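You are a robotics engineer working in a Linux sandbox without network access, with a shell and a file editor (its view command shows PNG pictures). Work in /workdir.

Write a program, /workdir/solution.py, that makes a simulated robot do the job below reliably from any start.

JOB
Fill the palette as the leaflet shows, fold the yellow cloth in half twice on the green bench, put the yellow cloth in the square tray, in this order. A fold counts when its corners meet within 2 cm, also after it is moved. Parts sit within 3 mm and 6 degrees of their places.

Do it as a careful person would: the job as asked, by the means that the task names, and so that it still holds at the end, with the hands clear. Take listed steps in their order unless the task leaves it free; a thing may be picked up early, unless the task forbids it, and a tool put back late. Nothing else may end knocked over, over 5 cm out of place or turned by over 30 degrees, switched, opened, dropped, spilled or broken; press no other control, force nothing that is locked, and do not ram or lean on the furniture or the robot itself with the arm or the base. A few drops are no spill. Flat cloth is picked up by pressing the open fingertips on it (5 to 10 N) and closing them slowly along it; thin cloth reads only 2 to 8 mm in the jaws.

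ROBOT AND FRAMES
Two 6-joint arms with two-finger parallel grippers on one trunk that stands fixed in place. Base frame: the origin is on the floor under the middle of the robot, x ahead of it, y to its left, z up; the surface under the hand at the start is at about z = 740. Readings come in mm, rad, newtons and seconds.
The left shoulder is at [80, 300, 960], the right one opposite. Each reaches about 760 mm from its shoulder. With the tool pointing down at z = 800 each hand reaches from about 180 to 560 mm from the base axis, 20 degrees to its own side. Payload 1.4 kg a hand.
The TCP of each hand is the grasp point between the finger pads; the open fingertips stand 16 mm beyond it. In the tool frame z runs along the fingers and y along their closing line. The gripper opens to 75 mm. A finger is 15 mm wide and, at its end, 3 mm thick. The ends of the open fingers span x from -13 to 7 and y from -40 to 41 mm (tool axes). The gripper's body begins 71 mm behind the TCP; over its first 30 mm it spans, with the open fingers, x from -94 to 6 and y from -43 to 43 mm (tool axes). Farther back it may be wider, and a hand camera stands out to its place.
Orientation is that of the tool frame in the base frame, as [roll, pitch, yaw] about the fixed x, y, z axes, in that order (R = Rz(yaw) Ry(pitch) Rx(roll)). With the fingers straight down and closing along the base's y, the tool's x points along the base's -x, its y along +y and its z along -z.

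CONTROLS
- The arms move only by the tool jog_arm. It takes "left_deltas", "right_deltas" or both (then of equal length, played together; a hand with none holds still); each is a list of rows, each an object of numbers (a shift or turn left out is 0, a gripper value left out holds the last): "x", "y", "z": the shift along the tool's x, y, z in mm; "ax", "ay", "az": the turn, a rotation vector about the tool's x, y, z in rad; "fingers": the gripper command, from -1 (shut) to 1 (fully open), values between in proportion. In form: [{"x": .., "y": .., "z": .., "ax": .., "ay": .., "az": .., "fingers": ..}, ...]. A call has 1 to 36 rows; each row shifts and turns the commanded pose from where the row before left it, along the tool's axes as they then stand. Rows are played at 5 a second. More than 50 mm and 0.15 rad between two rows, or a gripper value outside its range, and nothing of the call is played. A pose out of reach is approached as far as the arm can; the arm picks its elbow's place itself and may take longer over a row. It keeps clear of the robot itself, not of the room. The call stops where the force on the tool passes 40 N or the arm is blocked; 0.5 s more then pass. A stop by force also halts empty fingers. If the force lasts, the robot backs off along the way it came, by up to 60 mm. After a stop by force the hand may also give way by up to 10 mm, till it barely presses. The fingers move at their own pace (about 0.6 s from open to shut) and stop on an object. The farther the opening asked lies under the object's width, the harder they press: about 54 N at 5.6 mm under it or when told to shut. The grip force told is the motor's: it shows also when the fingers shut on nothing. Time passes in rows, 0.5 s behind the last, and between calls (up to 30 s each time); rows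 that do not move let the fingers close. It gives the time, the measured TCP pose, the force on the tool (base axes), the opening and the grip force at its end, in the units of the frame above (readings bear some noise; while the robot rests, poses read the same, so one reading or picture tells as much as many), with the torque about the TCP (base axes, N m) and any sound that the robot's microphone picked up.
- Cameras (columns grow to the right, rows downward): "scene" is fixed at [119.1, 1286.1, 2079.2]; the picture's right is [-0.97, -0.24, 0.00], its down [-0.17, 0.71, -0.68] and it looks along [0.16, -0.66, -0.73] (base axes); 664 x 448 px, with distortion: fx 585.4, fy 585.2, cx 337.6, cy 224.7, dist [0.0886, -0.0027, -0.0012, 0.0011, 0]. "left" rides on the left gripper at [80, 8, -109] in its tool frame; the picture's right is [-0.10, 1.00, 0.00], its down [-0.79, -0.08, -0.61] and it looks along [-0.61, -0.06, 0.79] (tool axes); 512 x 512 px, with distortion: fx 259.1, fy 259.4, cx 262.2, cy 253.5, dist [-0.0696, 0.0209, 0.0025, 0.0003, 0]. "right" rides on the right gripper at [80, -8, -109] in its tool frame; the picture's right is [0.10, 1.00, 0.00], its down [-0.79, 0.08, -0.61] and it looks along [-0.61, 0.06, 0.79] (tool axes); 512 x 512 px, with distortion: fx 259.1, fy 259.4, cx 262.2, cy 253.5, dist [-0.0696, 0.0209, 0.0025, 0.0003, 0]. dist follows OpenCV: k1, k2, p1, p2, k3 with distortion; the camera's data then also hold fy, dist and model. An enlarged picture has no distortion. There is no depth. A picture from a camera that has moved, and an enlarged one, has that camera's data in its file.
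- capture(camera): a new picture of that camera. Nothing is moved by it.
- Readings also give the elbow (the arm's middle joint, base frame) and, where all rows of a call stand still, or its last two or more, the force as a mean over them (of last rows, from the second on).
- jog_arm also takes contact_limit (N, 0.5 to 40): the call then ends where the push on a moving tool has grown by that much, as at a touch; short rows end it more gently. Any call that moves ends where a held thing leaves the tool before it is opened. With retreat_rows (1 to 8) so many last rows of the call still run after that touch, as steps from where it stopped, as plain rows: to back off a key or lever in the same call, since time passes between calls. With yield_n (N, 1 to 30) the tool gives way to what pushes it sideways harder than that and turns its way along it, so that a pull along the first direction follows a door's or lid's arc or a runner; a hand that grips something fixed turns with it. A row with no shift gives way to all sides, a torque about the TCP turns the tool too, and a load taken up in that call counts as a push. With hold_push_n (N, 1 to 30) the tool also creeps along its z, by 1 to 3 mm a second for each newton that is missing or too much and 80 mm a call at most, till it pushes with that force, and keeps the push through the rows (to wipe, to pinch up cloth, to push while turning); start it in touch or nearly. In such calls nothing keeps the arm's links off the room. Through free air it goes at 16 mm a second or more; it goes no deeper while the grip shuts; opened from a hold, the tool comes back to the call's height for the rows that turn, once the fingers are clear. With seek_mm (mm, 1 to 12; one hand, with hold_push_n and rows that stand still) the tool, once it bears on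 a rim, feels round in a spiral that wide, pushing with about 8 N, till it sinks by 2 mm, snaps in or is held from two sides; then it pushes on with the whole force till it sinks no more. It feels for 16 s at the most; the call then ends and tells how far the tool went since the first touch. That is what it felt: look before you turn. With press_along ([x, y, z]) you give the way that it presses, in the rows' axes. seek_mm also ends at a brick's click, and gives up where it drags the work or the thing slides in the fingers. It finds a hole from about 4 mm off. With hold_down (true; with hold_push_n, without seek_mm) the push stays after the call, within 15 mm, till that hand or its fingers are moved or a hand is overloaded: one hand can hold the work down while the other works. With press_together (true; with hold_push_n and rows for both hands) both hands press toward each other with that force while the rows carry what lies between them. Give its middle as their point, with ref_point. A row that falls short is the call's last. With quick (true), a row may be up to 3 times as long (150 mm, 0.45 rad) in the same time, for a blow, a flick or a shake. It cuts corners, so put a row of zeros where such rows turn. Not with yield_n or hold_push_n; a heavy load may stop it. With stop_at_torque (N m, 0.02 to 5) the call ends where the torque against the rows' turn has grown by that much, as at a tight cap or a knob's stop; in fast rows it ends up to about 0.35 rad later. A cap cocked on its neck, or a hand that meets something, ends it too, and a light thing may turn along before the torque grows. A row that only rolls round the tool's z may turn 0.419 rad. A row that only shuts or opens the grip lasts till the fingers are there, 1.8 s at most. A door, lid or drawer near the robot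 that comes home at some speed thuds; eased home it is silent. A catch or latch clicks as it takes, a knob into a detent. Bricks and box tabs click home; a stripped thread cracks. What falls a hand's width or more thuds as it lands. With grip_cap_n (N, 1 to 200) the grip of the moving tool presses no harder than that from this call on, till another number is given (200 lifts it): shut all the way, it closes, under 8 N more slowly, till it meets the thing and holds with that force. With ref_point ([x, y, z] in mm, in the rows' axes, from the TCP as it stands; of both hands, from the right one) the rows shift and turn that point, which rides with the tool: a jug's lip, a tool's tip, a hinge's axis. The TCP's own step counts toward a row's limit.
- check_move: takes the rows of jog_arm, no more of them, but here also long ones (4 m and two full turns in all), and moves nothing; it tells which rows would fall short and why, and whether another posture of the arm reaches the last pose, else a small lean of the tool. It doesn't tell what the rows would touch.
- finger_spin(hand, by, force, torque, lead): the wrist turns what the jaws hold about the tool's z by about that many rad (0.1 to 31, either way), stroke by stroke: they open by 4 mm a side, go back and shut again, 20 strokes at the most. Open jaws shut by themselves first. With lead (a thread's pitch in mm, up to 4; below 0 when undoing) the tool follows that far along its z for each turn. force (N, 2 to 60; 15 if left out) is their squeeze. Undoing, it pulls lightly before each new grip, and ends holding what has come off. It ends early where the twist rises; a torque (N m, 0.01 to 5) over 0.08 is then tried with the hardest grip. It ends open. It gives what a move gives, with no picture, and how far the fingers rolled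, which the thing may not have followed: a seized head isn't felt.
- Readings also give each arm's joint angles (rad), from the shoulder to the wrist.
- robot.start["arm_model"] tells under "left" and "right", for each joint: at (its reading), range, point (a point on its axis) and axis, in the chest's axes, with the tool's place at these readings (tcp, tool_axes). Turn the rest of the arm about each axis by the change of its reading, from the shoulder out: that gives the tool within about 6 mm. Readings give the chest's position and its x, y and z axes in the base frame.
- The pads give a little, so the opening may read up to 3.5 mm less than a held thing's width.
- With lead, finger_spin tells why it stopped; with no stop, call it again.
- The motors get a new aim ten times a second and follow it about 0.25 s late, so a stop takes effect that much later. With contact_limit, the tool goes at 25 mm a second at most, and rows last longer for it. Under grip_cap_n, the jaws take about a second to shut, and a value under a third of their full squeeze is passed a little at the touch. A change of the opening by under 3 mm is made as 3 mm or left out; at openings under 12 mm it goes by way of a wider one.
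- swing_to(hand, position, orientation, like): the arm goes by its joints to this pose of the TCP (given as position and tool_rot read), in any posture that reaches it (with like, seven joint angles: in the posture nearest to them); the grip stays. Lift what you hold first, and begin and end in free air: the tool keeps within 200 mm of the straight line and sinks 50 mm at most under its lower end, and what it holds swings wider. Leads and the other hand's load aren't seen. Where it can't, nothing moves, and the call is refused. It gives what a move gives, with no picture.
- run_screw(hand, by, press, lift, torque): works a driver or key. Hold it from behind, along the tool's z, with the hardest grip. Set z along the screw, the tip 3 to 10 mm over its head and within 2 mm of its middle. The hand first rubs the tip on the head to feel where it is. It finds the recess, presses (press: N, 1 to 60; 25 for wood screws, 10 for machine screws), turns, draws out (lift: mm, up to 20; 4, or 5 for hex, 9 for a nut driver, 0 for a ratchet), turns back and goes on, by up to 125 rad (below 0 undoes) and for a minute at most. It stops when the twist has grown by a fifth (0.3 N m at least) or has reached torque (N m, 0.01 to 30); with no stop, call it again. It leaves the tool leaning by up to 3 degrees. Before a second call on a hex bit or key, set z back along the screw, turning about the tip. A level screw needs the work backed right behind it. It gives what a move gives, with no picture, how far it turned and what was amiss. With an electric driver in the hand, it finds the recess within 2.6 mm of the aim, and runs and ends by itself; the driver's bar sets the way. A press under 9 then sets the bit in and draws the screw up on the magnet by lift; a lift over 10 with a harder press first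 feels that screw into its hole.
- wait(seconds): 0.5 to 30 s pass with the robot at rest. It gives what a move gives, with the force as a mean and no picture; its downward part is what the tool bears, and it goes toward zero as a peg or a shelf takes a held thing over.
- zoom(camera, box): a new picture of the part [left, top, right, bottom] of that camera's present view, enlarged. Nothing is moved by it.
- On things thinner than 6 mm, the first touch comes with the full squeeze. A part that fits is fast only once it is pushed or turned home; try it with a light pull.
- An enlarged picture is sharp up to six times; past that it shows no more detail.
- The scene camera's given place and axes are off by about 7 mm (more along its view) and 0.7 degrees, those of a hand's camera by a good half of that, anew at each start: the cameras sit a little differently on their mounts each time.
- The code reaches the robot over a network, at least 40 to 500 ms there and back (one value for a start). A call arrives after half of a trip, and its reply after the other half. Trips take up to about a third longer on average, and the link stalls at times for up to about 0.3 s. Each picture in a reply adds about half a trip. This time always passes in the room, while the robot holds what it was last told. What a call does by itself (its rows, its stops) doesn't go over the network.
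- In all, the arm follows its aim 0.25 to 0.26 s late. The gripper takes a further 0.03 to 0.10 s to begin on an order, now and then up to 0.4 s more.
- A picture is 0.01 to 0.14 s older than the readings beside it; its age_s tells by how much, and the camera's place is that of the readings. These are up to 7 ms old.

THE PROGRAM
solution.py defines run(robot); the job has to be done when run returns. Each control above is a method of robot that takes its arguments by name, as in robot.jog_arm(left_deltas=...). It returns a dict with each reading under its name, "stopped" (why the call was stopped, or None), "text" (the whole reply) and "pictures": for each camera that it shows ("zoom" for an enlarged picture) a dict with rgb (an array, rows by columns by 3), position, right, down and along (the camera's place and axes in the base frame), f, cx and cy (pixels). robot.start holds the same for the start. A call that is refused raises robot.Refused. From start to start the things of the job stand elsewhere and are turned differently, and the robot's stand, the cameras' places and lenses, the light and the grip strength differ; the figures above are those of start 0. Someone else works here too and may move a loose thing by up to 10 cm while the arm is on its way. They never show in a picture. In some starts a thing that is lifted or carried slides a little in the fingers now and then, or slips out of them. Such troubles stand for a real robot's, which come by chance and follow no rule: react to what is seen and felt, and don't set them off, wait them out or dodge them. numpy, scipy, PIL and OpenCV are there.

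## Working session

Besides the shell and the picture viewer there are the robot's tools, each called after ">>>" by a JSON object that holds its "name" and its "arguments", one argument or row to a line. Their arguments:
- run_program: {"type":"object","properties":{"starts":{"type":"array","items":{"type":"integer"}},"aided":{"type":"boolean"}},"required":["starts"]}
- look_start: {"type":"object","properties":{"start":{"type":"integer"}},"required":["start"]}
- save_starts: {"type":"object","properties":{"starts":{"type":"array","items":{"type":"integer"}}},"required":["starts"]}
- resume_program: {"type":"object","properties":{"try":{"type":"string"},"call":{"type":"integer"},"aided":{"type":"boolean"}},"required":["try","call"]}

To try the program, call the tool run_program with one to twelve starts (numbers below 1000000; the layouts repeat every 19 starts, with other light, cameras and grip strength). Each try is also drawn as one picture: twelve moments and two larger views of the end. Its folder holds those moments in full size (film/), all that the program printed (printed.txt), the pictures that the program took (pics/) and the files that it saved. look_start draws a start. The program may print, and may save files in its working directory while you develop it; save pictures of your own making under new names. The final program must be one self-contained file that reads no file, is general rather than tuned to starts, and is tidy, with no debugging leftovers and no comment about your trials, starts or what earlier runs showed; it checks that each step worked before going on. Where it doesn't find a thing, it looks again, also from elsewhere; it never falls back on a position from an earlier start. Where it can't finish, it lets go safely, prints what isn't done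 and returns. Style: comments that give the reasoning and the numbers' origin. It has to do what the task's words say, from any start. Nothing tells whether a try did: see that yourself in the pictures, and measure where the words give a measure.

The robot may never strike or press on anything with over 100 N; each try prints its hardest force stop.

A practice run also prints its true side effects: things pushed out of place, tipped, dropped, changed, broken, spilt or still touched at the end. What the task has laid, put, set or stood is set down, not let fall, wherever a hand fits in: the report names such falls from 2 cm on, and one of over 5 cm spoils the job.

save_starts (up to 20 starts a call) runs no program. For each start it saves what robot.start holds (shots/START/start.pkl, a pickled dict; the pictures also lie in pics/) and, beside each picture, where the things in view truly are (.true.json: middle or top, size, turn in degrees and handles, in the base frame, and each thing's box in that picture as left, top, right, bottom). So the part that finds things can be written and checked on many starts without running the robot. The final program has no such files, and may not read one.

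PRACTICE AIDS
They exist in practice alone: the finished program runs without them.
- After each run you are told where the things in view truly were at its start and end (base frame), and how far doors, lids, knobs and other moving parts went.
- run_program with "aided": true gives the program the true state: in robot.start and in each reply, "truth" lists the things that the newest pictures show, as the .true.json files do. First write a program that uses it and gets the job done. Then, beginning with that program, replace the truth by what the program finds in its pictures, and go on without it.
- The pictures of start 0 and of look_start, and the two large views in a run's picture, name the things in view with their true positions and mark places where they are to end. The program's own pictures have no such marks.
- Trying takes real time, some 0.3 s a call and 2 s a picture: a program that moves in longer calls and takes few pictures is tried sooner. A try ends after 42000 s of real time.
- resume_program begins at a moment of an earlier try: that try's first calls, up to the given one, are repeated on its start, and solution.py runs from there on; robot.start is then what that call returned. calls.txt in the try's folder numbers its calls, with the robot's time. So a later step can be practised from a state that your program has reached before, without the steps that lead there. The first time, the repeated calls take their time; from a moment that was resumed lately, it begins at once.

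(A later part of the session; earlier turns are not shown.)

```bash
cd /workdir && sed -n 1,400p src/70_fold.py
```

```text
# ------------------------------------------------------------------ spreading and folding the cloth

PRESS = 7.0   # N, within the 5 to 10 that flat cloth needs
BEYOND = 6.0  # the outer finger stands on the bench this far beyond the cloth, and ploughs its rim into the jaws
ASIDE = 25.0  # an edge is held this far from its corner
FLAP = 33.0   # so much cloth lies ahead of the jaws once it has unrolled from them and is stroked flat
STAGGER = 2.5  # the top layer is laid this far to the left, for in the second fold it has the shorter way
BITE = 36.0   # the jaws' opening at a rim
# How to plough: the jaws' opening, how far beyond the rim the outer finger stands, the rim's thickness, the push.
# A fold that four layers round stands higher, and lifts a finger that isn't pressed down hard.
RIM, FOLD = (BITE, BEYOND, 2.0, PRESS + 2), (58.0, 12.0, 2.3, 17.0)
ONE_LAYER = 2.85  # a loop of one layer reads 1.6 to 2.8 mm in the jaws
PATIENCE = 50  # steps, of which undoing and redoing both folds takes about eight; after that a fold is left as it comes
RIGHTMOST = 42.0  # with the cloth's middle at this y, the upright left hand still reaches its right edge
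ROOM = 38.0   # between cloth and palette: the cloth lands up to 15 mm off, and a border that touches is rucked up
PARTINGS = np.array([level(angle) for angle in np.pi / 2 + 0.15 * np.arange(-8, 9)])
# More lean toward the other hand, and lean away from the robot.
EASINGS = sorted(((lean, out) for lean in np.arange(-5, 8) / 10 for out in np.arange(10) / 10), key=lambda easing: abs(easing[0]) + easing[1])


def extents(arm, T):
    """How far a hand, its wrist and its shoulder reach toward the other arm's side, for each of the PARTINGS."""
    wrist = apply(arm.read_of(T), -WRIST_TO_TCP)
    along = arm.side * np.vstack([apply(T, hand_points(42)), wrist, arm.base]) @ PARTINGS.T
    along[-2] -= 75  # with a gap of 35 mm, the wrists stay 10 mm farther apart than the robot demands
    return -along.min(0)


class Hold:
    """Where the fingertips are to stand at an end of the cloth, and along which heading the jaws close there."""

    def __init__(self, end, turn=0.0, aside=13.0):
        """At a flat corner they plough the edge that leaves its diagonal at `turn`; anything else they take from both sides."""
        self.end = end
        self.lean, self.floor = 0.0, BENCH  # the hand's lean, and the fingertips' height as read on the bench
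        self.inset = np.zeros(3)            # from the outline's end to the corner that is meant
        self.steps, self.lead = (0, 0, 0), None  # for each pinch that is tried
        self.leeway = 0.2 if end.flat else 0.9   # by how much the jaws may be turned
        if end.flat:
            self.opening, self.aside, self.across, self.along = BITE, ASIDE, heading(end.inward) - turn, level(heading(end.inward) + turn)
        else:
            self.opening, self.aside, self.across, self.along = 44.0, aside, heading(end.inward) + np.pi / 2, end.inward
        self.tips = end.point + self.along * self.aside + level(self.across) * (self.opening / 2 - BEYOND) * end.flat

    def on_top(self, corner, spare):
        """Makes it a hold on the top layer alone, with `spare` room at the rim for jaws that close askew.

        The outer finger first passes too high for any rim, and then lower each time: what it meets first lies on top.
        """
        self.inset, self.steps, self.lead = at_height(corner - self.end.point, 0), (-3.0, -2.0, -1.0, 0.2, 1.5, 3.0), 2.0
        self.tips = self.tips + self.inset + self.along * spare + UP * self.end.height
        self.opening, self.leeway = self.opening + 2 * spare, self.leeway + spare / 10
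        return self

    def moved_by(self, view):
        """How far from its place a picture from close by shows the end; None if it isn't there."""
        end = self.end
        # From afar, an end that stands high shows some way off along its length.
        # And the other hand's pinch may have dragged it by 40 mm.
        found = (outermost(view, end.point + end.inward * by + UP * end.height, -end.inward, reach) for by, reach in ((0, 32), (26, 32), (-26, 32), (0, 60)))
        last = next((point for point in found if point is not None), None)
        if last is not None and not end.flat:
            places = yellow_near(view, last, 36) - last
            aside = places[places @ end.inward < 17] @ level(self.across)
            last = last + level(self.across) * (aside.min() + aside.max()) / 2
            self.opening = np.clip(np.ptp(aside) + 14, 34, 56)
        return None if last is None else at_height(last - end.point, 0)


class Folder:
    """Spreads the cloth between palette and tray, folds it twice and lays it in the tray."""

    def __init__(self, rig, palette):
        self.rig, self.palette, self.chance = rig, palette, np.random.default_rng(0)
        self.bench = self.cloth = None
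        self.tray = self.tray_home = self.tray_aside = None
        self.place = None    # the middle of the spread cloth
        self.spot = None     # where to look for the cloth
        self.hem = None      # the x of the folded cloth's near edge
        self.line = None     # the y midway between the hands that hold it
        self.holds = {}
        self.used = []       # places where the jaws have just let go of the cloth
        self.missed = []     # and where they found nothing to take
        self.far_next = False
        self.folded = False  # well or not
        self.steps = 0
        self.rounds = 0      # of spreading, since the last fold
        self.tries = [0, 0]  # at the first fold and at the second
        self.top_corner = None
        self.gap = None      # between the corners, as last seen

    # ---- making room

    def look_round(self):
        self.bench = survey(self.rig, self.palette)
        self.tray = find_tray(self.bench.views)
        note('tray', self.tray[:3, 3], round(heading(self.tray[:3, 0]), 2), 'true', TRUTH['square tray']['centre'], TRUTH['square tray']['yaw'], 'log', len(LOG))  #dev

    def move_tray(self, goal, within, turn):
        """Slides the tray till it is seen to stand near a pose, for it may swivel in the jaws; tells whether it had to."""
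        for slides in range(5):
            miss = inverse(goal) @ self.tray
            left_over = wrap(4 * heading(miss[:3, 0])) / 4
            if norm(miss[:3, 3]) < within and abs(left_over) < turn:
                return slides > 0
            self.rig.move(self.rig.left, above(self.rig.left), parked(self.rig.left))
            note('slide to', goal[:3, 3], round(heading(goal[:3, 0]), 2))  #dev
            try:
                slide_tray(self.rig, self.bench, self.tray, pose(goal[:3, 3], rot_z(-left_over) @ self.tray[:3, :3]))
            except Disturbed:
                note('TROUBLE slide', traceback.format_exc()[-200:])  #dev
                self.put_down()
            self.look_round()
        raise Disturbed("the tray doesn't go where it is wanted")

    def plan_room(self):
        """Chooses where the cloth is to lie, and where the tray is to stand meanwhile, to the right of it."""
        self.look_round()
        bench, points = self.bench, Bench.grid.points(BENCH)
        x, y = points[..., 0], points[..., 1]
        self.hem = max(bench.near + 42, 295)  # nearer than that, a hand's camera meets the robot
        board = ndimage.binary_opening(bench.wood & (self.out_from_tray(points) > 25) & (bench.to_cloth > 12), iterations=4)
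        by_palette, by_board = (y[thing & (x > 240) & (x < self.hem + SIDE) & (y > 0)].min(initial=400) - SIDE / 2 for thing in (bench.palette, board))
        # Each hand has to reach the other one's side of the cloth; for that, its edge may lie on the thin board.
        middle = np.clip(min(by_palette - ROOM + 4, by_board - 10), RIGHTMOST, 65)
        # Where the leaflet stands close, the open cloth has to lie nearer than the folded one.
        far = bench.far[abs(y[:, 0] - middle) < SIDE / 2].min()
        self.spot = self.place = np.array([np.clip(far - SIDE - 10, max(bench.near + 35, 245), self.hem) + SIDE / 2, middle, BENCH])
        # The tray's middle stays 50 mm from the bench's end, which pictures show up to 15 mm too far out.
        aside = max(bench.right_end + 65, min(middle - SIDE / 2 - 75 - TRAY_HALF, self.tray[1, 3]))
        self.tray_home, self.tray_aside = self.tray, pose([self.hem + 86, aside, TRAY_FLOOR])
        note('room', self.place, 'end', round(bench.right_end))  #dev

    def out_from_tray(self, points):
        """How far points lie outside the tray's walls."""
        return np.abs(apply(inverse(self.tray), points)[..., :2]).max(-1) - TRAY_HALF

    def floor_at(self, point):
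        return TRAY_FLOOR if self.out_from_tray(point) < 0 else BENCH

    # ---- taking hold

    def ways_to(self, arm, hold):
        """The poses, each with its cost, in which the fingers come down on a hold beside the palette and the tray."""
        ways = []
        for turn in np.linspace(-hold.leeway, hold.leeway, 2 * round(hold.leeway / 0.3) + 1):
            for cost, T in stances(self.bench, arm, hold.tips, hold.across + turn):
                fingers = apply(T, finger_points(hold.opening))
                on_palette = within(*apply(inverse(self.palette), fingers).T[:2], np.add(PALETTE_HALF, 3))
                on_wall = abs(self.out_from_tray(fingers) + TRAY_WALL / 2) < 8
                if not (on_palette | on_wall).any():
                    ways.append((cost + 0.9 * abs(turn), T))
        return ways

    def grips_for(self, holds):
        """The cheapest stances ({arm: pose}) for holds ({arm: Hold}) that leave a gap between the hands, or None."""
        arms, costs, poses = self.rig.arms, [], []
        tips = [holds[arm].tips if arm in holds else tips_of(arm.pose) for arm in arms]
        for arm in arms:
            # Each hand has to face the other one, or the edge between them twists.
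            line = unit(tips[1] - tips[0]) * arm.side
            ways = [(cost, T) for cost, T in self.ways_to(arm, holds[arm]) if level(yaw_of(T)) @ line > -0.2] if arm in holds else [(0, arm.pose)]
            costs.append([cost for cost, _ in ways])
            poses.append([T for _, T in ways])
        if not all(poses):
            return None
        reach = [np.array([extents(arm, T) for T in each]) for arm, each in zip(arms, poses)]
        cost = np.add.outer(*costs)
        cost[(reach[0][:, None] + reach[1][None]).min(2) > -35] = np.inf
        best = np.unravel_index(cost.argmin(), cost.shape)
        return {arm: each[index] for arm, each, index in zip(arms, poses, best) if arm in holds} if cost[best] < np.inf else None

    def is_fresh(self, point):
        return all(norm(point - other) > 25 for other in self.missed)

    def pairs(self):
        """Pairs of ends, the likeliest neighbouring corners first: (holds, 1 if the cloth lies on the robot's side of them, else -1)."""
        cloth, pairs = self.cloth, []
        ends = [end for end in cloth.ends() if self.is_fresh(end.point)]
        for left, right in ((a, b) for a in ends for b in ends if a.point[1] > b.point[1] + 60):
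            line = right.point - left.point
            beyond = np.mean((cloth.points - left.point) @ np.cross(UP, line) > 0)
            # Neighbours are at most a side apart, and have most of the cloth on one side of their line.
            cost = 3.5 * max(0, min(beyond, 1 - beyond) - 0.2) + max(0, norm(line) - SIDE + 18) / 28 - norm(line) / 180
            cost += 1.2 * max(0, abs(heading(line) + np.pi / 2) - 0.4)
            # A pleat or twist that was held only falls out when the cloth hangs from its other ends.
            cost += sum(0.9 * any(norm(end.point - point) < 70 for point in self.used) - end.merit for end in (left, right))
            cost += 0.2 * min(self.rounds, 3) * self.chance.normal()  # the same choice might lead to the same heap again
            way = 1 if beyond < 0.5 else -1
            # Laid down away from the robot, the cloth turns its untouched corners to the hands.
            pairs.append((cost - 0.25 * way, left, right, way))
        for _, left, right, way in sorted(pairs, key=lambda pair: pair[0])[:8]:
            for ends in product(left.forms(), right.forms()):
                yield {arm: Hold(end, arm.side * way * np.pi / 4) for arm, end in zip(self.rig.arms, ends)}, way

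    def catch(self, arm, T, hold):
        """Pinches an end of the cloth, after a close look at it, till the jaws hold it."""
        rig = self.rig
        self.missed.append(hold.end.point)
        for step in hold.steps:
            rig.move(arm, above(arm, BENCH + 40, T), opening=hold.opening)
            moved = hold.moved_by(rig.look(arm, hold.end.point, 140))
            note('  sight', arm.name, hold.end.flat, hold.end.point, moved, 'true', min(own() - hold.end.point, key=norm), 'log', len(LOG) - 1)  #dev
            if moved is None:
                raise Disturbed("the cloth isn't where it was")
            hold.tips, hold.end.point = hold.tips + moved, hold.end.point + moved
            T = (self.grips_for({arm: hold}) or {arm: eased(arm, shifted(T, moved))})[arm]
            if norm(rot_vector(T[:3, :3].T @ arm.pose[:3, :3])) > 0.2:
                rig.move(arm, above(arm, BENCH + 40, T))
            before = own()  #dev
            pinch(rig, arm, T, hold.opening, PRESS, T[:3, 1] * [1, 1, 0] * np.sign(T[:3, 1] @ level(hold.across)), step, hold.lead)
            slid, w0 = tips_of(arm.pose) - tips_of(T), arm.width  #dev
            # A finger that skids far takes the cloth along.
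            hold.floor, aside = tips_of(arm.pose)[2], (tips_of(arm.pose) - hold.end.point - hold.inset) @ hold.along
            hold.aside = np.clip(aside, ASIDE - 3, ASIDE + 6) if hold.end.flat else aside
            rig.play({arm: [above(arm, BENCH + 22, arm.pose)]}, step=10)
            note('  pinch', arm.name, 'slid', slid, 'w', w0, arm.width, 'lean', round(np.arccos(-T[2, 2]), 2), 'yaw', round(yaw_of(T) / DEG), 'held', min(apply(inverse(arm.pose), own()), key=norm))  #dev
            if step: DEV_TOP(arm, step, hold, before)  #dev
            if arm.width > 0.7:
                hold.lean = np.arcsin(T[:3, 2] @ level(yaw_of(T)))
                self.holds[arm], self.folded = hold, False
                self.missed.pop()
                return
            rig.fingers([arm], 30, 2)
            rig.move(arm, above(arm, BENCH + 40, arm.pose), step=15)
            if step == 0:
                hold.tips, hold.opening = hold.tips + (level(hold.across) if hold.end.flat else hold.end.inward) * 2, hold.opening + 4
        raise Disturbed("the jaws don't catch the cloth")

    def take(self, holds):
        """Brings the hands in from their own sides and takes the holds, the doubtful one first; tells whether they get at them."""
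        grips = self.grips_for(holds)
        if grips is None:
            return False
        note('TAKE', [(a.name, bool(h.end.flat), round(float(h.end.merit), 1), int(norm(own() - h.end.point).argmin()), round(norm(own() - h.end.point).min())) for a, h in holds.items()])  #dev
        wide = {arm: arm.within_reach(shifted(T, [0, arm.side * 50, 110])) for arm, T in grips.items()}
        self.rig.move_both({arm: [above(arm), wide[arm], above(arm, BENCH + 70, T)] for arm, T in grips.items()}, opening=40)
        for arm in sorted(grips, key=lambda arm: holds[arm].end.flat):
            self.catch(arm, grips[arm], holds[arm])
        return True

    def let_go(self, arms, opening=30):
        self.rig.fingers(arms, opening, 2)
        self.rig.move_both({arm: [above(arm, tips_of(arm.pose)[2] + 45, arm.pose)] for arm in arms}, step=20)

    def put_down(self):
        """After a mishap: lowers what the hands still hold onto the middle of the bench, and lets go of it."""
        rig = self.rig
        holding = [arm for arm in rig.arms if arm.opening == 0 and arm.width > 0.3 and tips_of(arm.pose)[2] > BENCH + 60]
        if holding:
            half = np.clip(self.span() / 2, 120, 135) if len(holding) == 2 else 0
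            if len(holding) == 1:
                rig.fingers([rig.other(holding[0])], 30, 2)
                step_aside(rig, rig.other(holding[0]), 150)
            rig.play({arm: [arm.within_reach(leaning(arm, self.place + [x, arm.side * half, up], -arm.side * (np.pi / 2 if half else 0), 0.03))
                            for x, up in ((-100, 240), (60, 25))] for arm in holding}, step=30)
        rig.fingers(rig.arms, 30, 2)
        for arm in sorted(rig.arms, key=lambda arm: -tips_of(arm.pose)[2]):
            step_aside(rig, arm, 50)

    def span(self):
        return norm(tips_of(self.rig.left.pose) - tips_of(self.rig.right.pose))

    def offset(self):
        """How far the middle of the held edge lies to the left of the point midway between the hands."""
        return sum(arm.side * hold.aside for arm, hold in self.holds.items()) / 2

    def holding(self, arm, tips, along=0.0):
        """A hand's pose with the cloth between it and the other one; the held edge is square to the heading `along`."""
        for more, out in EASINGS:
            T = on_tips(tips, rot_y(-out) @ hand_down(along - arm.side * np.pi / 2, max(self.holds[arm].lean, 0.1) + more))
            if self.bench.allows(arm, T, BENCH + 38, 0.05, 0) and extents(arm, T)[len(PARTINGS) // 2] + arm.side * self.line < -17:
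                return T
        raise Disturbed("the cloth's place is out of reach")

    def carry(self, half, *stations, step=25, **options):
        """Both hands go through stations (x, height over the bench), `half` to each side of the line."""
        self.rig.move_both({arm: [self.holding(arm, np.array([x, self.line + arm.side * half, BENCH + up])) for x, up in stations]
                            for arm in self.rig.arms}, step=step, loaded=True, **options)
        if min(arm.width for arm in self.rig.arms) < 0.3:
            raise Disturbed("the cloth slipped out of a hand")

    def hang(self, x):
        """Lifts the cloth clear of the bench and draws its held edge out; gives half the distance between the hands."""
        rig, holds = self.rig, self.holds.values()
        self.line, self.spot, self.missed = self.place[1] - self.offset(), self.place, []
        # Between two flat corners the edge's length is known, and it needn't be pulled taut.
        most = SIDE / 2 + (3 - np.mean([hold.aside for hold in holds])) * all(hold.end.flat for hold in holds)
        half = np.clip(self.span() / 2 - 8, 80, most)
        middle = np.mean([tips_of(arm.pose) for arm in rig.arms], axis=0)
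        rig.move_both({arm: [above(arm, BENCH + 70, arm.pose)] for arm in rig.arms}, step=25)
        self.carry(half, (np.clip(middle[0], 330, 430), 190), (x, SIDE + 5), step=35)
        return self.stretch(half, most, x)

    def stretch(self, half, most, x):
        """Takes the hands apart till the cloth between them is taut, or till half of their distance is `most`."""
        # The joints give about 1.5 mm a newton, so hands that stay 5 mm behind pull with some 3 N.
        while half - self.span() / 2 < 5.5 and half < most:
            step = min(13, most - half)
            half += step
            self.line -= step * (half > SIDE / 2)  # more than a side is drawn out away from the palette
            self.carry(half, (x, SIDE + 5))
        report('  hang'); note('  half', round(self.span() / 2), round(most), [round(h.aside) for h in self.holds.values()])  #dev
        return min(half, self.span() / 2 + 1)

    # ---- spreading

    def swing(self, half, hem, way, *stations):
        """Swings the hanging cloth down away from the robot (way 1) or toward it, so that it trails out flat behind x = hem."""
        self.carry(half, (hem - way * 30, 310), step=35)
        self.rig.wait(0.5)
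        # A hem that touches down steeply or slowly may roll under.
        self.carry(half, *[(hem + way * along, up) for along, up in ((60, 275), *stations)], step=45, quick=True)

    def lay_out(self, half, way):
        """Lays all of the hanging cloth down, and lets go; a far hem is kept within easy reach."""
        hem = self.place[0] - SIDE / 2 if way > 0 else min(self.place[0] + SIDE / 2, 565)
        self.swing(half, hem, way, (190, 150), (250, 65))
        self.carry(half, (hem + way * 280, 30), step=30)
        report('  laid')  #dev
        self.used = [tips_of(arm.pose) for arm in self.rig.arms]
        self.let_go(self.rig.arms)

    def take_edge(self):
        """If the cloth lies about open, takes its near edge or else its far one by the corners; gives the way to lay it, or None."""
        frame = self.cloth.frame()
        if self.cloth.area < 0.58 * SIDE ** 2:
            return None

        def take_corners(points, way, shortest, longest):
            corners = [self.cloth.corner_near(point, 55) for point in points]
            if not all(corner and corner.doubt < 3 and self.is_fresh(corner.point) for corner in corners):
                return False
            line = corners[1].point - corners[0].point
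            inward = {arm: level(heading(line) - way * (np.pi / 2 - arm.side * np.pi / 4)) for arm in self.rig.arms}
            return shortest < norm(line) < longest and self.take({arm: Hold(End(corner.point, inward[arm], 1, True, corner.height), way * arm.side * np.pi / 4)
                                                                  for arm, corner in zip(self.rig.arms, corners)})

        if take_corners(frame[[3, 0]], -1, SIDE - 20, SIDE + 20):
            return -1
        # Hung from its far corners, the cloth drops what is turned under at its near ones. Every other time, any ends may serve.
        self.far_next = not self.far_next
        return 1 if self.far_next and take_corners(frame[[2, 1]], 1, 255, SIDE + 40) else None

    def spread(self):
        """Takes the cloth by the two ends that promise most."""
        self.rounds += 1
        print(f"Spreading the cloth, which covers {self.cloth.area / SIDE ** 2:.0%} of its size.")
        way = self.take_edge() or next((way for holds, way in self.pairs() if self.take(holds)), None)
        return self.fetch() if way is None else self.hang_and_lay(way)

    def hang_and_lay(self, way):
        """Hangs up the cloth that the hands hold. From clean near corners it is folded, else it is laid out along `way`."""
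        clean = way < 0 and all(hold.end.flat and arm.width < ONE_LAYER for arm, hold in self.holds.items())
        x = self.hem if clean else self.place[0] - 100 * way
        half = self.hang(x)
        # An edge that falls short of its length has a pleat in one of the grips.
        if clean and half + np.mean([hold.aside for hold in self.holds.values()]) > SIDE / 2 - 10 and self.fold_once(half):
            return
        # Opposite corners are laid more than a side apart, so that they aren't taken together again.
        self.lay_out(self.stretch(half, SIDE / 2 + 14, x), way)

    def take_any(self, arm, near):
        """Pinches what lies a little inside the outline, near a place."""
        rig, cloth = self.rig, self.cloth
        depth = depth_inside(cloth.mask, cloth.grid.cell)[cloth.mask]
        for inside, opening in ((40, 46), (27, 40), (48, 50)):
            site = min(cloth.points[depth > min(inside, depth.max() - 5)], key=lambda point: norm(point - near))
            site = at_height(site, self.floor_at(site))
            grips = self.grips_for({arm: Hold(End(site, level(-arm.side * 0.9), 0), aside=0)})
            if grips is None:
                continue
            rig.move(arm, above(arm, BENCH + 80), above(arm, BENCH + 80, grips[arm]), opening=opening)
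            pinch(rig, arm, grips[arm], opening, PRESS + 2)
            rig.play({arm: [above(arm, BENCH + 35, arm.pose)]}, step=12)
            if arm.width > 1.2:
                self.folded = False
                return site
            self.let_go([arm])
        raise Disturbed("the jaws don't catch the cloth")

    def fetch(self):
        """Lifts the cloth out of the tray, or from where two hands can't get at it, and lays it down across its place."""
        rig, place = self.rig, self.place
        arm = rig.left if self.cloth.middle[1] > place[1] - 60 else rig.right
        side = np.array([0, arm.side, 0])
        rig.move(rig.other(arm), above(rig.other(arm)), parked(rig.other(arm)))
        site = self.take_any(arm, self.cloth.frame()[3])
        stations = ((site, 200), (place - side * 50 - [70, 0, 0], 380), (place - [50, 0, 0], 250), (place + side * 120, 30))
        rig.move(arm, *[leaning(arm, at_height(point, BENCH + up), yaw_of(arm.pose)) for point, up in stations], step=35)
        self.used, self.missed, self.spot = [], [], place
        self.let_go([arm])
        report('   trailed'); scene_at(self.rig, self.place + [-50, 0, 60], 600)  #dev

    # ---- the first fold

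    def sight_hem(self, guesses, reach):
        """The hem's corners ({arm: point}); None if one isn't there."""
```

```bash
cd /workdir && sed -n 400,770p src/70_fold.py
```

```text
        """The hem's corners ({arm: point}); None if one isn't there."""
        inward = unit(np.subtract(*guesses.values()))
        corners = {arm: self.sight_corner(arm, guess, inward * arm.side, np.cross(inward, UP), reach) for arm, guess in guesses.items()}
        return None if any(corner is None for corner in corners.values()) else corners

    def over_hem(self, corners, half, *stations, step=20):
        """Both hands take their corners through stations (how far these are short of the hem's corners, height over the bench)."""
        left, right = self.rig.arms
        along = heading(corners[left] - corners[right]) - np.pi / 2
        middle = (corners[left] + corners[right]) / 2
        paths = {arm: [self.holding(arm, at_height(middle, hold.floor) + rot_z(along) @ [short + FLAP + hold.opening - BITE, arm.side * half - self.offset() + STAGGER, up], along)
                       for short, up in stations] for arm, hold in self.holds.items()}
        self.rig.move_both(paths, step=step)
        return {arm: path[-1] for arm, path in paths.items()}

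    def lay_hem(self, half):
        """Lays the lower half of the hanging cloth away from the robot, and comes back over it; gives the hem's corners or None."""
        arms, hem = self.rig.arms, self.hem
        self.swing(half, hem, 1, (160, 155))
        self.carry(half, (hem + 215, 100), (hem + 185, 112), (hem + 148, 110), step=24)
        report('  back')  #dev
        corners = self.sight_hem({arm: np.array([hem + 5, self.place[1] + arm.side * SIDE / 2, BENCH]) for arm in arms}, 60)
        if corners is None:
            return None
        line = corners[arms[0]] - corners[arms[1]]
        if abs(norm(line) - SIDE) > 18 or abs(line[0]) > 55:
            note('  bad hem', line)  #dev
            return None
        # Cloth doesn't slide on cloth, so the fold has to roll to its place while the upper half is still in the air.
        self.over_hem(corners, half, (60, 98), (40, 74))
        report('  near')  #dev
        return self.sight_hem(corners, 36) or corners

    def let_unroll(self, poses, way):
        """Lets go of borders with the fingers pointing ahead, so that their loops open before their rims touch down."""
        rig = self.rig
        poses = {arm: arm.within_reach(pitched(T, -way, 0.6)) for arm, T in poses.items()}
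        rig.move_both({arm: [T] for arm, T in poses.items()}, step=12)
        rig.settle(poses, 2, 2)
        report('  over'); note('   tips', [tips_of(arm.pose) for arm in rig.arms], 'floor', [round(self.holds[a].floor) for a in rig.arms])  #dev
        # The hind finger stands while the jaws open.
        poses = {arm: arm.within_reach(shifted(T, T[:3, 1] * np.sign(T[:3, 1] @ way) * 18)) for arm, T in poses.items()}
        rig.move_both({arm: [T] for arm, T in poses.items()}, step=18, opening=40)
        poses = {arm: arm.within_reach(shifted(T, -T[:3, 2] * 30)) for arm, T in poses.items()}
        rig.move_both({arm: [T, above(arm, BENCH + 65, T)] for arm, T in poses.items()}, step=15)

    def fold_once(self, half):
        """Lays the lower half of the hanging cloth on the bench and the upper half onto it; tells whether it could."""
        rig = self.rig
        TAG[0] = 'fold1'  #dev
        for _ in range(2):
            corners = self.lay_hem(half)
            if corners:
                break
            self.carry(half, (self.hem + 140, 200), (self.hem + 20, SIDE + 20), step=35)
            rig.wait(1.0)
        else:
            return False
        way = unit(corners[rig.left] - corners[rig.right])
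        far = np.cross(way, UP)
        self.let_unroll(self.over_hem(corners, half, (20, 44), (9, 25), (0, 8), step=14), -far)
        report('DROPPED')  #dev
        self.folded, self.rounds, self.spot = True, 0, at_height([self.hem + 75, self.place[1]], BENCH)
        self.tries[0] += 1
        for arm in rig.arms:
            self.make_way(rig.other(arm))
            iron(rig, self.bench, arm, corners[arm] - way * arm.side * 23, -far)
        say('fold1')  #dev
        return True

    # ---- checking a fold, and undoing it

    def corner_on(self, arm):
        """The folded cloth's near corner on a hand's side, and the direction in which it points."""
        way, far = self.cloth.axes()
        return self.cloth.frame()[3 if arm is self.rig.left else 0], unit(way * arm.side - far)

    def see_corners(self, arm, lean):
        """The corners that lie together there, the top one first, as a close look shows them; or None."""
        corner, outward = self.corner_on(arm)
        poses = (above(arm, BENCH + 55, camera_on(arm, hand_down(heading(-outward) + turn, lean), corner, 190, (0, -0.35)))
                 for turn in (0, 0.3, -0.3, 0.6, -0.6, 0.9, -0.9))
        T = next((T for T in poses if self.bench.allows(arm, T, BENCH + 45, 0.04)), None)
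        if T is None:
            return None
        self.rig.move(arm, T, opening=JAW)
        return stacked_corners(self.rig.look(arm, corner, 170), corner, outward)

    def make_way(self, arm):
        self.rig.move(arm, above(arm, BENCH + 130, shifted(arm.goal, [0, arm.side * max(0, 330 - arm.side * arm.goal[1, 3]), 0])))

    def gap_at(self, arm, tuck=0.0):
        """How far apart the corners lie that ought to meet at the folded cloth's near corner on a hand's side.

        One picture is taken from outside and one from above. A kink or a stain may pass for a rim in one, so the better counts.
        Where a corner that falls short may be tucked under, its tip lies `tuck` times as far back as it shows.
        """
        gaps, far = [], self.cloth.axes()[1]
        self.make_way(self.rig.other(arm))
        for lean in (0.28, 0.0):
            points = self.see_corners(arm, lean)
            if points is not None:
                self.top_corner, ray = at_height(points[0], self.floor_at(points[0])), unit(points[0] - (arm.pose @ arm.mount)[:3, 3])
                across = points - np.outer(points @ ray, ray)  # a picture doesn't tell how far away they are
                gaps.append(max(norm(across[:, None] - across).max(), tuck * np.ptp(points @ far)))
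        note('  GAP', arm.name, np.round(gaps), 'log', len(LOG) - 1); DEV_GAP(gaps)  #dev
        return min(gaps, default=np.inf)

    def stack_gap(self, least):
        """How far apart the four corners lie. If that is over `least`, the top one, which is often curled up, is stroked out while it helps."""
        gap, most = self.gap_at(self.rig.left), 32
        while least < gap < most:
            way, far = self.cloth.axes()
            iron(self.rig, self.bench, self.rig.left, self.top_corner, unit(way - far))
            say('stroke')  #dev
            gap, least, most = self.gap_at(self.rig.left), 14.5, gap - 2
        return gap

    def top_hold(self, arm, turn, height, spare=0.0):
        """A hold on the top corner of those that a hand's camera looks at; they lie `height` above the floor."""
        corner, outward = self.corner_on(arm)
        points = self.see_corners(arm, 0.28 if self.holds else 0.0)  # leant, the hand stays clear of one that holds the cloth
        top, last = (corner, corner) if points is None else points[:2]
        note('  top', top, 'last', last, points is None, 'log', len(LOG) - 1)  #dev
        top = top if norm(top - last) < 45 else last  # farther in, it is only the end of a wrinkle
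        return Hold(End(at_height(last, BENCH), -outward, 1, True, self.floor_at(corner) - BENCH + height), turn).on_top(top, spare)

    def fold_anew(self):
        """Takes the two upper corners of the doubled cloth as they were held for the fold."""
        holds = {}
        for arm in self.rig.arms:
            self.make_way(self.rig.other(arm))
            holds[arm] = self.top_hold(arm, -arm.side * np.pi / 4, 1.5)
        return self.hang_and_lay(-1) if self.take(holds) else self.fetch()

    def open_up(self):
        """Undoes both folds: takes the two upper corners, which are neighbours, by the edge between them, and lays the cloth out."""
        rig, (way, far) = self.rig, self.cloth.axes()
        left, right = rig.arms
        self.make_way(right)
        hold = self.top_hold(left, np.pi / 4, 4, 4)
        rig.move(left, above(left), parked(left))
        if not self.take({right: hold}):
            return self.fetch()
        # Turned back along the diagonal, the top corner lays bare the next one. The hand leans away, to make room.
        site = tips_of(right.pose) - UP * 22
        rig.move(right, *[right.within_reach(on_tips(site + share * (far * 80 - way * 120) + UP * up, hand_down(yaw, lean)))
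                          for share, up, yaw, lean in ((0.4, 60, 0.6, 0.45), (1, 50, 1.3, 0.85))], step=18)
        say('bared'); scene_at(rig, site + [60, -60, 0], 400)  #dev
        if not self.take({left: self.top_hold(left, np.pi / 4, 3, 4)}):
            raise Disturbed("the hand can't get at the cloth")
        self.lay_out(self.hang(self.place[0] - 100), 1)

    # ---- the second fold, and the tray

    def sideways(self, arm, tips, way, pitch=0.0, lean=0.0):
        """A hand's pose with the jaws closing along `way`, and pitched toward it; more, or leant outward, where the reach needs it."""
        for more, out in EASINGS:
            T = pitched(on_tips(tips, hand_down(heading(way) - np.pi / 2, lean + out)), way, pitch + arm.side * more)
            if more >= 0 and self.bench.allows(arm, T, BENCH + 33, 0.05, 24):
                return T
        raise Disturbed("a point is out of reach")

    def ploughing(self, arm, rim, way, opening, beyond, lean):
        """The level stance from which a hand ploughs a rim; it is turned, and at last leant, where the reach needs it."""
        for more, turn in sorted(((more, turn) for more in np.arange(14) / 20 for turn in np.arange(-5, 5) / 10), key=lambda each: each[0] + 0.4 * abs(each[1])):
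            closing = level(heading(way) + turn)
            T = on_tips(rim + closing * (opening / 2 - beyond - 4 * abs(turn)), hand_down(heading(closing) - np.pi / 2, lean + more))
            stroke = [pitched(shifted(T, closing * go + UP * up), -closing, tilt) for go, up, tilt in ((0, -8, 0.05), (0, 14, 0.05), (opening / 3, 0, 0.17))]
            if all(self.bench.allows(arm, each, BENCH + 10, 0.03, opening) for each in stroke):
                return T
        raise Disturbed("the cloth's rim is out of reach")

    def plough(self, arm, corner, along, way, least, manner=RIM, lean=0.0):
        """Takes all layers at the cloth's right edge, `along` it from a corner, till the jaws read `least`; `way` points into the cloth.

        Gives the corner's place, on the flat cloth, from the line that the jaws hold.
        """
        rig, (bite, beyond, thickness, force) = self.rig, manner
        edge = np.inf
        for opening in bite + np.array([0, 4, 8]):
            rig.move(arm, above(arm, BENCH + 45, self.ploughing(arm, corner + along, way, opening, beyond, lean)), opening=opening)
            view = rig.look(arm, corner + along, 200)
            # Far from the corner, only the rim counts.
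            corner = outermost(view, corner, -unit(way + unit(along)), 65) if norm(along) < 50 else corner
            rim = None if corner is None else outermost(view, corner + along, -way, 40, 8)
            if rim is None:
                raise Disturbed("the cloth isn't where it was")
            corner = at_height(corner, BENCH)
            corner = corner + way * ((rim - corner) @ way)
            edge = min(edge - 5, rim @ way)  # a try that fails drags the cloth out by 5 mm, and leaves its rim curled back
            note('  rim', arm.name, 'corner', corner, 'log', len(LOG) - 1); before = own()  #dev
            T = self.ploughing(arm, corner + along, way, opening, beyond, lean)
            # The cloth stays with the inner finger from where that comes down.
            down = pinch(rig, arm, T, opening, force, level(yaw_of(T) + np.pi / 2), thickness, 2.0)
            held = at_height(corner + way * (edge - corner @ way) - tips_of(down) - down[:3, 1] * opening / 2, 0)
            note('  PLOUGH', arm.name, opening, 'w', arm.width, 'down', tips_of(down) - tips_of(T), 'slid', tips_of(arm.pose) - tips_of(down), 'lean', round(np.arccos(-T[2, 2]), 2), round(yaw_of(T), 2), (own() - before)[IDX].astype(int).tolist(), 'corner', held[:2], 'held', DEV_HELD(arm))  #dev
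            rig.play({arm: [above(arm, tips_of(arm.pose)[2] + 14, arm.pose)]}, step=10)
            if arm.width > least:
                return held
            self.let_go([arm])
        raise Disturbed("the jaws don't catch the cloth")

    def sight_corner(self, arm, guess, way, onward, reach):
        """Where a corner of the cloth would lie if it were flat, from its two edges; these run back from it against `way` and along `onward`."""
        view = self.rig.look(arm, guess + (onward - way) * 20, 230)
        tip = outermost(view, guess, unit(way - onward), reach)
        if tip is None:
            return None
        edges = [outermost(view, tip + along * 40, out, 35, 6) for along, out in ((-way, -onward), (onward, way))]
        note('   sight', arm.name, 'tip', tip, 'edges', edges, 'true', min(own(), key=lambda p: norm(p - tip) + p[2]), 'log', len(LOG) - 1)  #dev
        hem, side = (tip if edge is None else edge for edge in edges)
        return at_height(hem + way * ((side - hem) @ way), BENCH)

    def fold_again(self):
        """Turns the right half of the doubled cloth over onto the left half, like a page.

        The left hand takes the two corners: it can end with its fingers pointing back along the
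        page, which then slides out of them without a bend. The right hand takes the first fold's end.
        """
        rig, frame = self.rig, self.cloth.frame()
        left, right = rig.arms
        way, far = self.cloth.axes()
        TAG[0] = 'fold2'  #dev
        lower = frame[3] - way * 12  # outlines show too large, and the plough drags the cloth a little
        draw_back(rig)
        rig.move_both({left: [self.sideways(left, frame[0] + way * 60 + far * 30 + UP * 110, way)],
                       right: [self.sideways(right, frame[1] - way * 130 + UP * 110, way, 0, -0.3)]}, opening=40)
        corner = self.plough(left, frame[0], far * 26, way, 2.35)
        self.tries[1] += 1
        starts = {left: at_height(tips_of(left.pose), BENCH)}
        rig.move(left, self.sideways(left, starts[left] + way * 8 + UP * 28, way, 0.15), step=12)
        report('  lifted'); note('   held', DEV_HELD(left)); rig.look(left, starts[left] + corner * 0.6, 130)  #dev
        # Pitched to the left, this hand makes room for the other one. It draws the fold's end along a little.
        rig.move(left, self.sideways(left, starts[left] + way * 30 + UP * 34, way, 0.68, 0.1), step=12)
        self.plough(right, frame[1] + (way - far) * 20, -far * 20, way, 1.2, lean=-0.2)
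        # The edge between the hands has 15 to 20 mm of slack. Pulled taut, it would fling them apart when one lets go.
        starts[right] = at_height(tips_of(right.pose), BENCH) + far * 15
        span = (starts[right] - tips_of(left.pose)) @ far
        # From the lower corners to each hand, once the page lies flat. Upper corners that fall a little short leave the lower ones in view.
        holds = {left: way * (corner @ way + 16) - far * (corner @ far - 1)}
        holds[right] = far * (holds[left] @ far + span) - way * 37
        # How each hand is pitched and leant, at the start and at the end.
        turns = {left: np.array([(0.68, 0.1), (0.8, 0.0)]), right: np.array([(-0.55, -0.2), (-0.7, 0.1)])}

        def over(short, up):
            """The hands' poses `short` of where the cloth in their jaws would end on the lower corners."""
            share = 1 - short / (SIDE - 64)
            return {arm: self.sideways(arm, start + share * (lower + holds[arm] - start) + UP * max(up, 26 * (arm is right)), way,
                                       *turns[arm][0] + share * (turns[arm][1] - turns[arm][0])) for arm, start in starts.items()}

        def go(*stations, step=22):
            rig.move_both({arm: [over(*station)[arm] for station in stations] for arm in rig.arms}, step=step)
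            if min(left.width, right.width) < 1:
                raise Disturbed("the cloth slipped out of a hand")

        go((210, 60), step=15)
        report('  up'); note('   held', DEV_HELD(left), 'span', round(span))  #dev
        # The fold rolls only one way, so the page stays slack till the lower corners have been seen.
        go((170, 88), (130, 96), (95, 88), (70, 80), (50, 62), (34, 46))
        seen = outermost(rig.look(left, lower + (far - way) * 20, 230), lower, unit(way - far), 40)
        report('  close'); note('   lower', lower, 'seen', seen, 'holds', holds[left][:2], 'held', DEV_HELD(left))  #dev
        lower = lower if seen is None or norm(seen - lower) > 30 else at_height(seen, BENCH)
        go((14, 26), (0, 14), step=12)
        rig.settle({left: over(0, 14)[left]}, 2.5, 1)
        report('  over'); note('   tips', [tips_of(arm.pose) for arm in rig.arms], 'off', [tips_of(arm.pose) - tips_of(over(0, 14)[arm]) for arm in rig.arms]); rig.look(left, lower, 180)  #dev
        # The hind finger stands while the jaws open, and the fold's end unrolls ahead of it.
        T = right.within_reach(shifted(right.pose, right.pose[:3, 1] * 8))
        right.aim = right.read
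        rig.play({right: [T]}, step=8, opening=22)
        for by in (UP * 45 - way * 15, UP * 90 - way * 110):
            rig.play({right: [right.within_reach(shifted(T, by))]}, step=20)
        report('  right off')  #dev
        left.aim = left.read
        T = shifted(left.pose, -left.pose[:3, 1] * 7)
        rig.play({left: [left.within_reach(T)]}, step=7, opening=17)
        rig.play({left: [left.within_reach(shifted(T, way * go + UP * up)) for go, up in ((34, 12), (50, 50))]}, step=10)
        self.spot = lower + (far - way) * SIDE / 4
        say('fold2'); rig.look(left, lower, 180)  #dev
        rig.move(right, above(right), parked(right))
        iron(rig, self.bench, left, lower - way * 3 + far * 22, way)
        say('iron2')  #dev

    def put_in_tray(self):
        """Brings the tray up to the folded cloth, and draws the cloth over the wall by the middle of its last fold.

        The hand is pitched toward the cloth. That rolls the fold up into a stiff rod, which takes all layers along alike.
        """
        rig, arm, frame = self.rig, self.rig.left, self.cloth.frame()
        way, far = self.cloth.axes()
        TAG[0] = 'tray'  #dev
        middle = (frame[0] + frame[1]) / 2
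        goal = pose(at_height(middle - way * (TRAY_HALF + 32), TRAY_FLOOR), rot_z(heading(far)))
        goal[0, 3] = max(goal[0, 3], self.bench.near + TRAY_HALF - 15)
        self.move_tray(goal, 14, 0.1)
        rig.move_both({rig.right: [parked(rig.right)], arm: [self.sideways(arm, middle + way * 30 + UP * 110, way)]}, opening=40)
        self.plough(arm, frame[0], far * 70, way, 2.0, FOLD)
        start = at_height(tips_of(arm.pose), BENCH)
        # The cloth trails 115 mm behind the jaws and unrolls 40 mm ahead of them, in a tray that is 208 mm wide inside.
        # Its four corners get the more room, for a wall that they touch would lift them.
        inside = at_height(self.tray[:3, 3] - way * 45 - start + far * ((start - middle) @ far + 8), 0)
        self.spot = self.tray[:3, 3]
        for share, up in ((-0.03, 26), (0.03, 42), (0.12, 58), (0.3, 58), (0.45, 58), (0.62, 54), (0.8, 50), (0.92, 40), (1, 26)):
            rig.move(arm, self.sideways(arm, start + share * inside + UP * up, way, 0.8), step=16)
            report('   drag %.2f' % share)  #dev
        self.let_go([arm], 26)
        say('tray')  #dev

    # ---- the steps

    def meets(self, what, gap, most):
        """Notes and tells how far apart corners are seen, and whether that will do."""
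        self.gap = gap
        print(f"{what}: the corners are {gap:.0f} mm apart." if gap < np.inf else f"{what}: no corner lies flat on top.")
        return gap < most or self.steps > PATIENCE

    def advance(self, stalled):
        """Looks at the cloth and does what comes next; tells whether it lies folded in the tray."""
        rig = self.rig
        TAG[0] = 'look'  #dev
        cloth = self.cloth = see_cloth(rig, self.spot)
        DEV_SEEN(self)  #dev
        self.holds, self.spot = {}, cloth.middle
        in_tray, sound = self.out_from_tray(cloth.middle) < 0, self.folded and not stalled
        # The job allows 20 mm, and the pictures show some less than there is. Every try leaves kinks,
        # so the next is less and less likely to be better.
        first, second = 18 + self.tries[0], min(16.5 + self.tries[1], 19.0)
        if sound and in_tray:
            TAG[0] = 'intray'  #dev
            if self.out_from_tray(cloth.frame()).max() < 12 and self.meets("In the tray", self.stack_gap(0), second):
                return True
        elif sound and cloth.lies_as(SIDE / 2, SIDE / 2):
            TAG[0] = 'stack'  #dev
            if self.meets("Second fold", self.stack_gap(14.5), second):
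                return self.put_in_tray()
        elif sound and cloth.lies_as(SIDE, SIDE / 2):
            TAG[0] = 'check1'  #dev
            if all(self.meets(f"First fold, {arm.name}", self.gap_at(arm, 1.25), first) for arm in rig.arms):
                return self.fold_again()
        TAG[0] = 'open' if self.folded else 'round%d' % self.rounds  #dev
        # Both hands have to reach a folded cloth in the tray, so the tray goes only just out of the way.
        aside = pose([self.tray_aside[0, 3], self.place[1] - SIDE / 2 - 40 - TRAY_HALF, TRAY_FLOOR]) if sound and in_tray else self.tray_aside
        if self.move_tray(aside, 22, 0.14):
            self.spot = self.tray[:3, 3] if in_tray else self.spot
            self.cloth = see_cloth(rig, self.spot)
        if sound and np.ptp(cloth.frame()[[0, 3], 1]) > 0.75 * SIDE:
            print("The fold is made anew.")
            self.fold_anew()
        elif sound:
            print("The cloth is opened up again.")
            self.open_up()
        elif in_tray or stalled:
            self.fetch()
        else:
            self.spread()

    def fold_into_tray(self):
        mishaps = 0  # in a row
        while self.steps < PATIENCE + 14:
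            self.steps += 1
            try:
                if self.advance(mishaps % 4 == 3):
                    return
                mishaps = 0
            except Disturbed as error:
                print(f"Looking again: {error}.")
                trouble(error)  #dev
                mishaps += 1
                self.put_down()
        raise GiveUp("the cloth doesn't come to lie folded in the tray")
```

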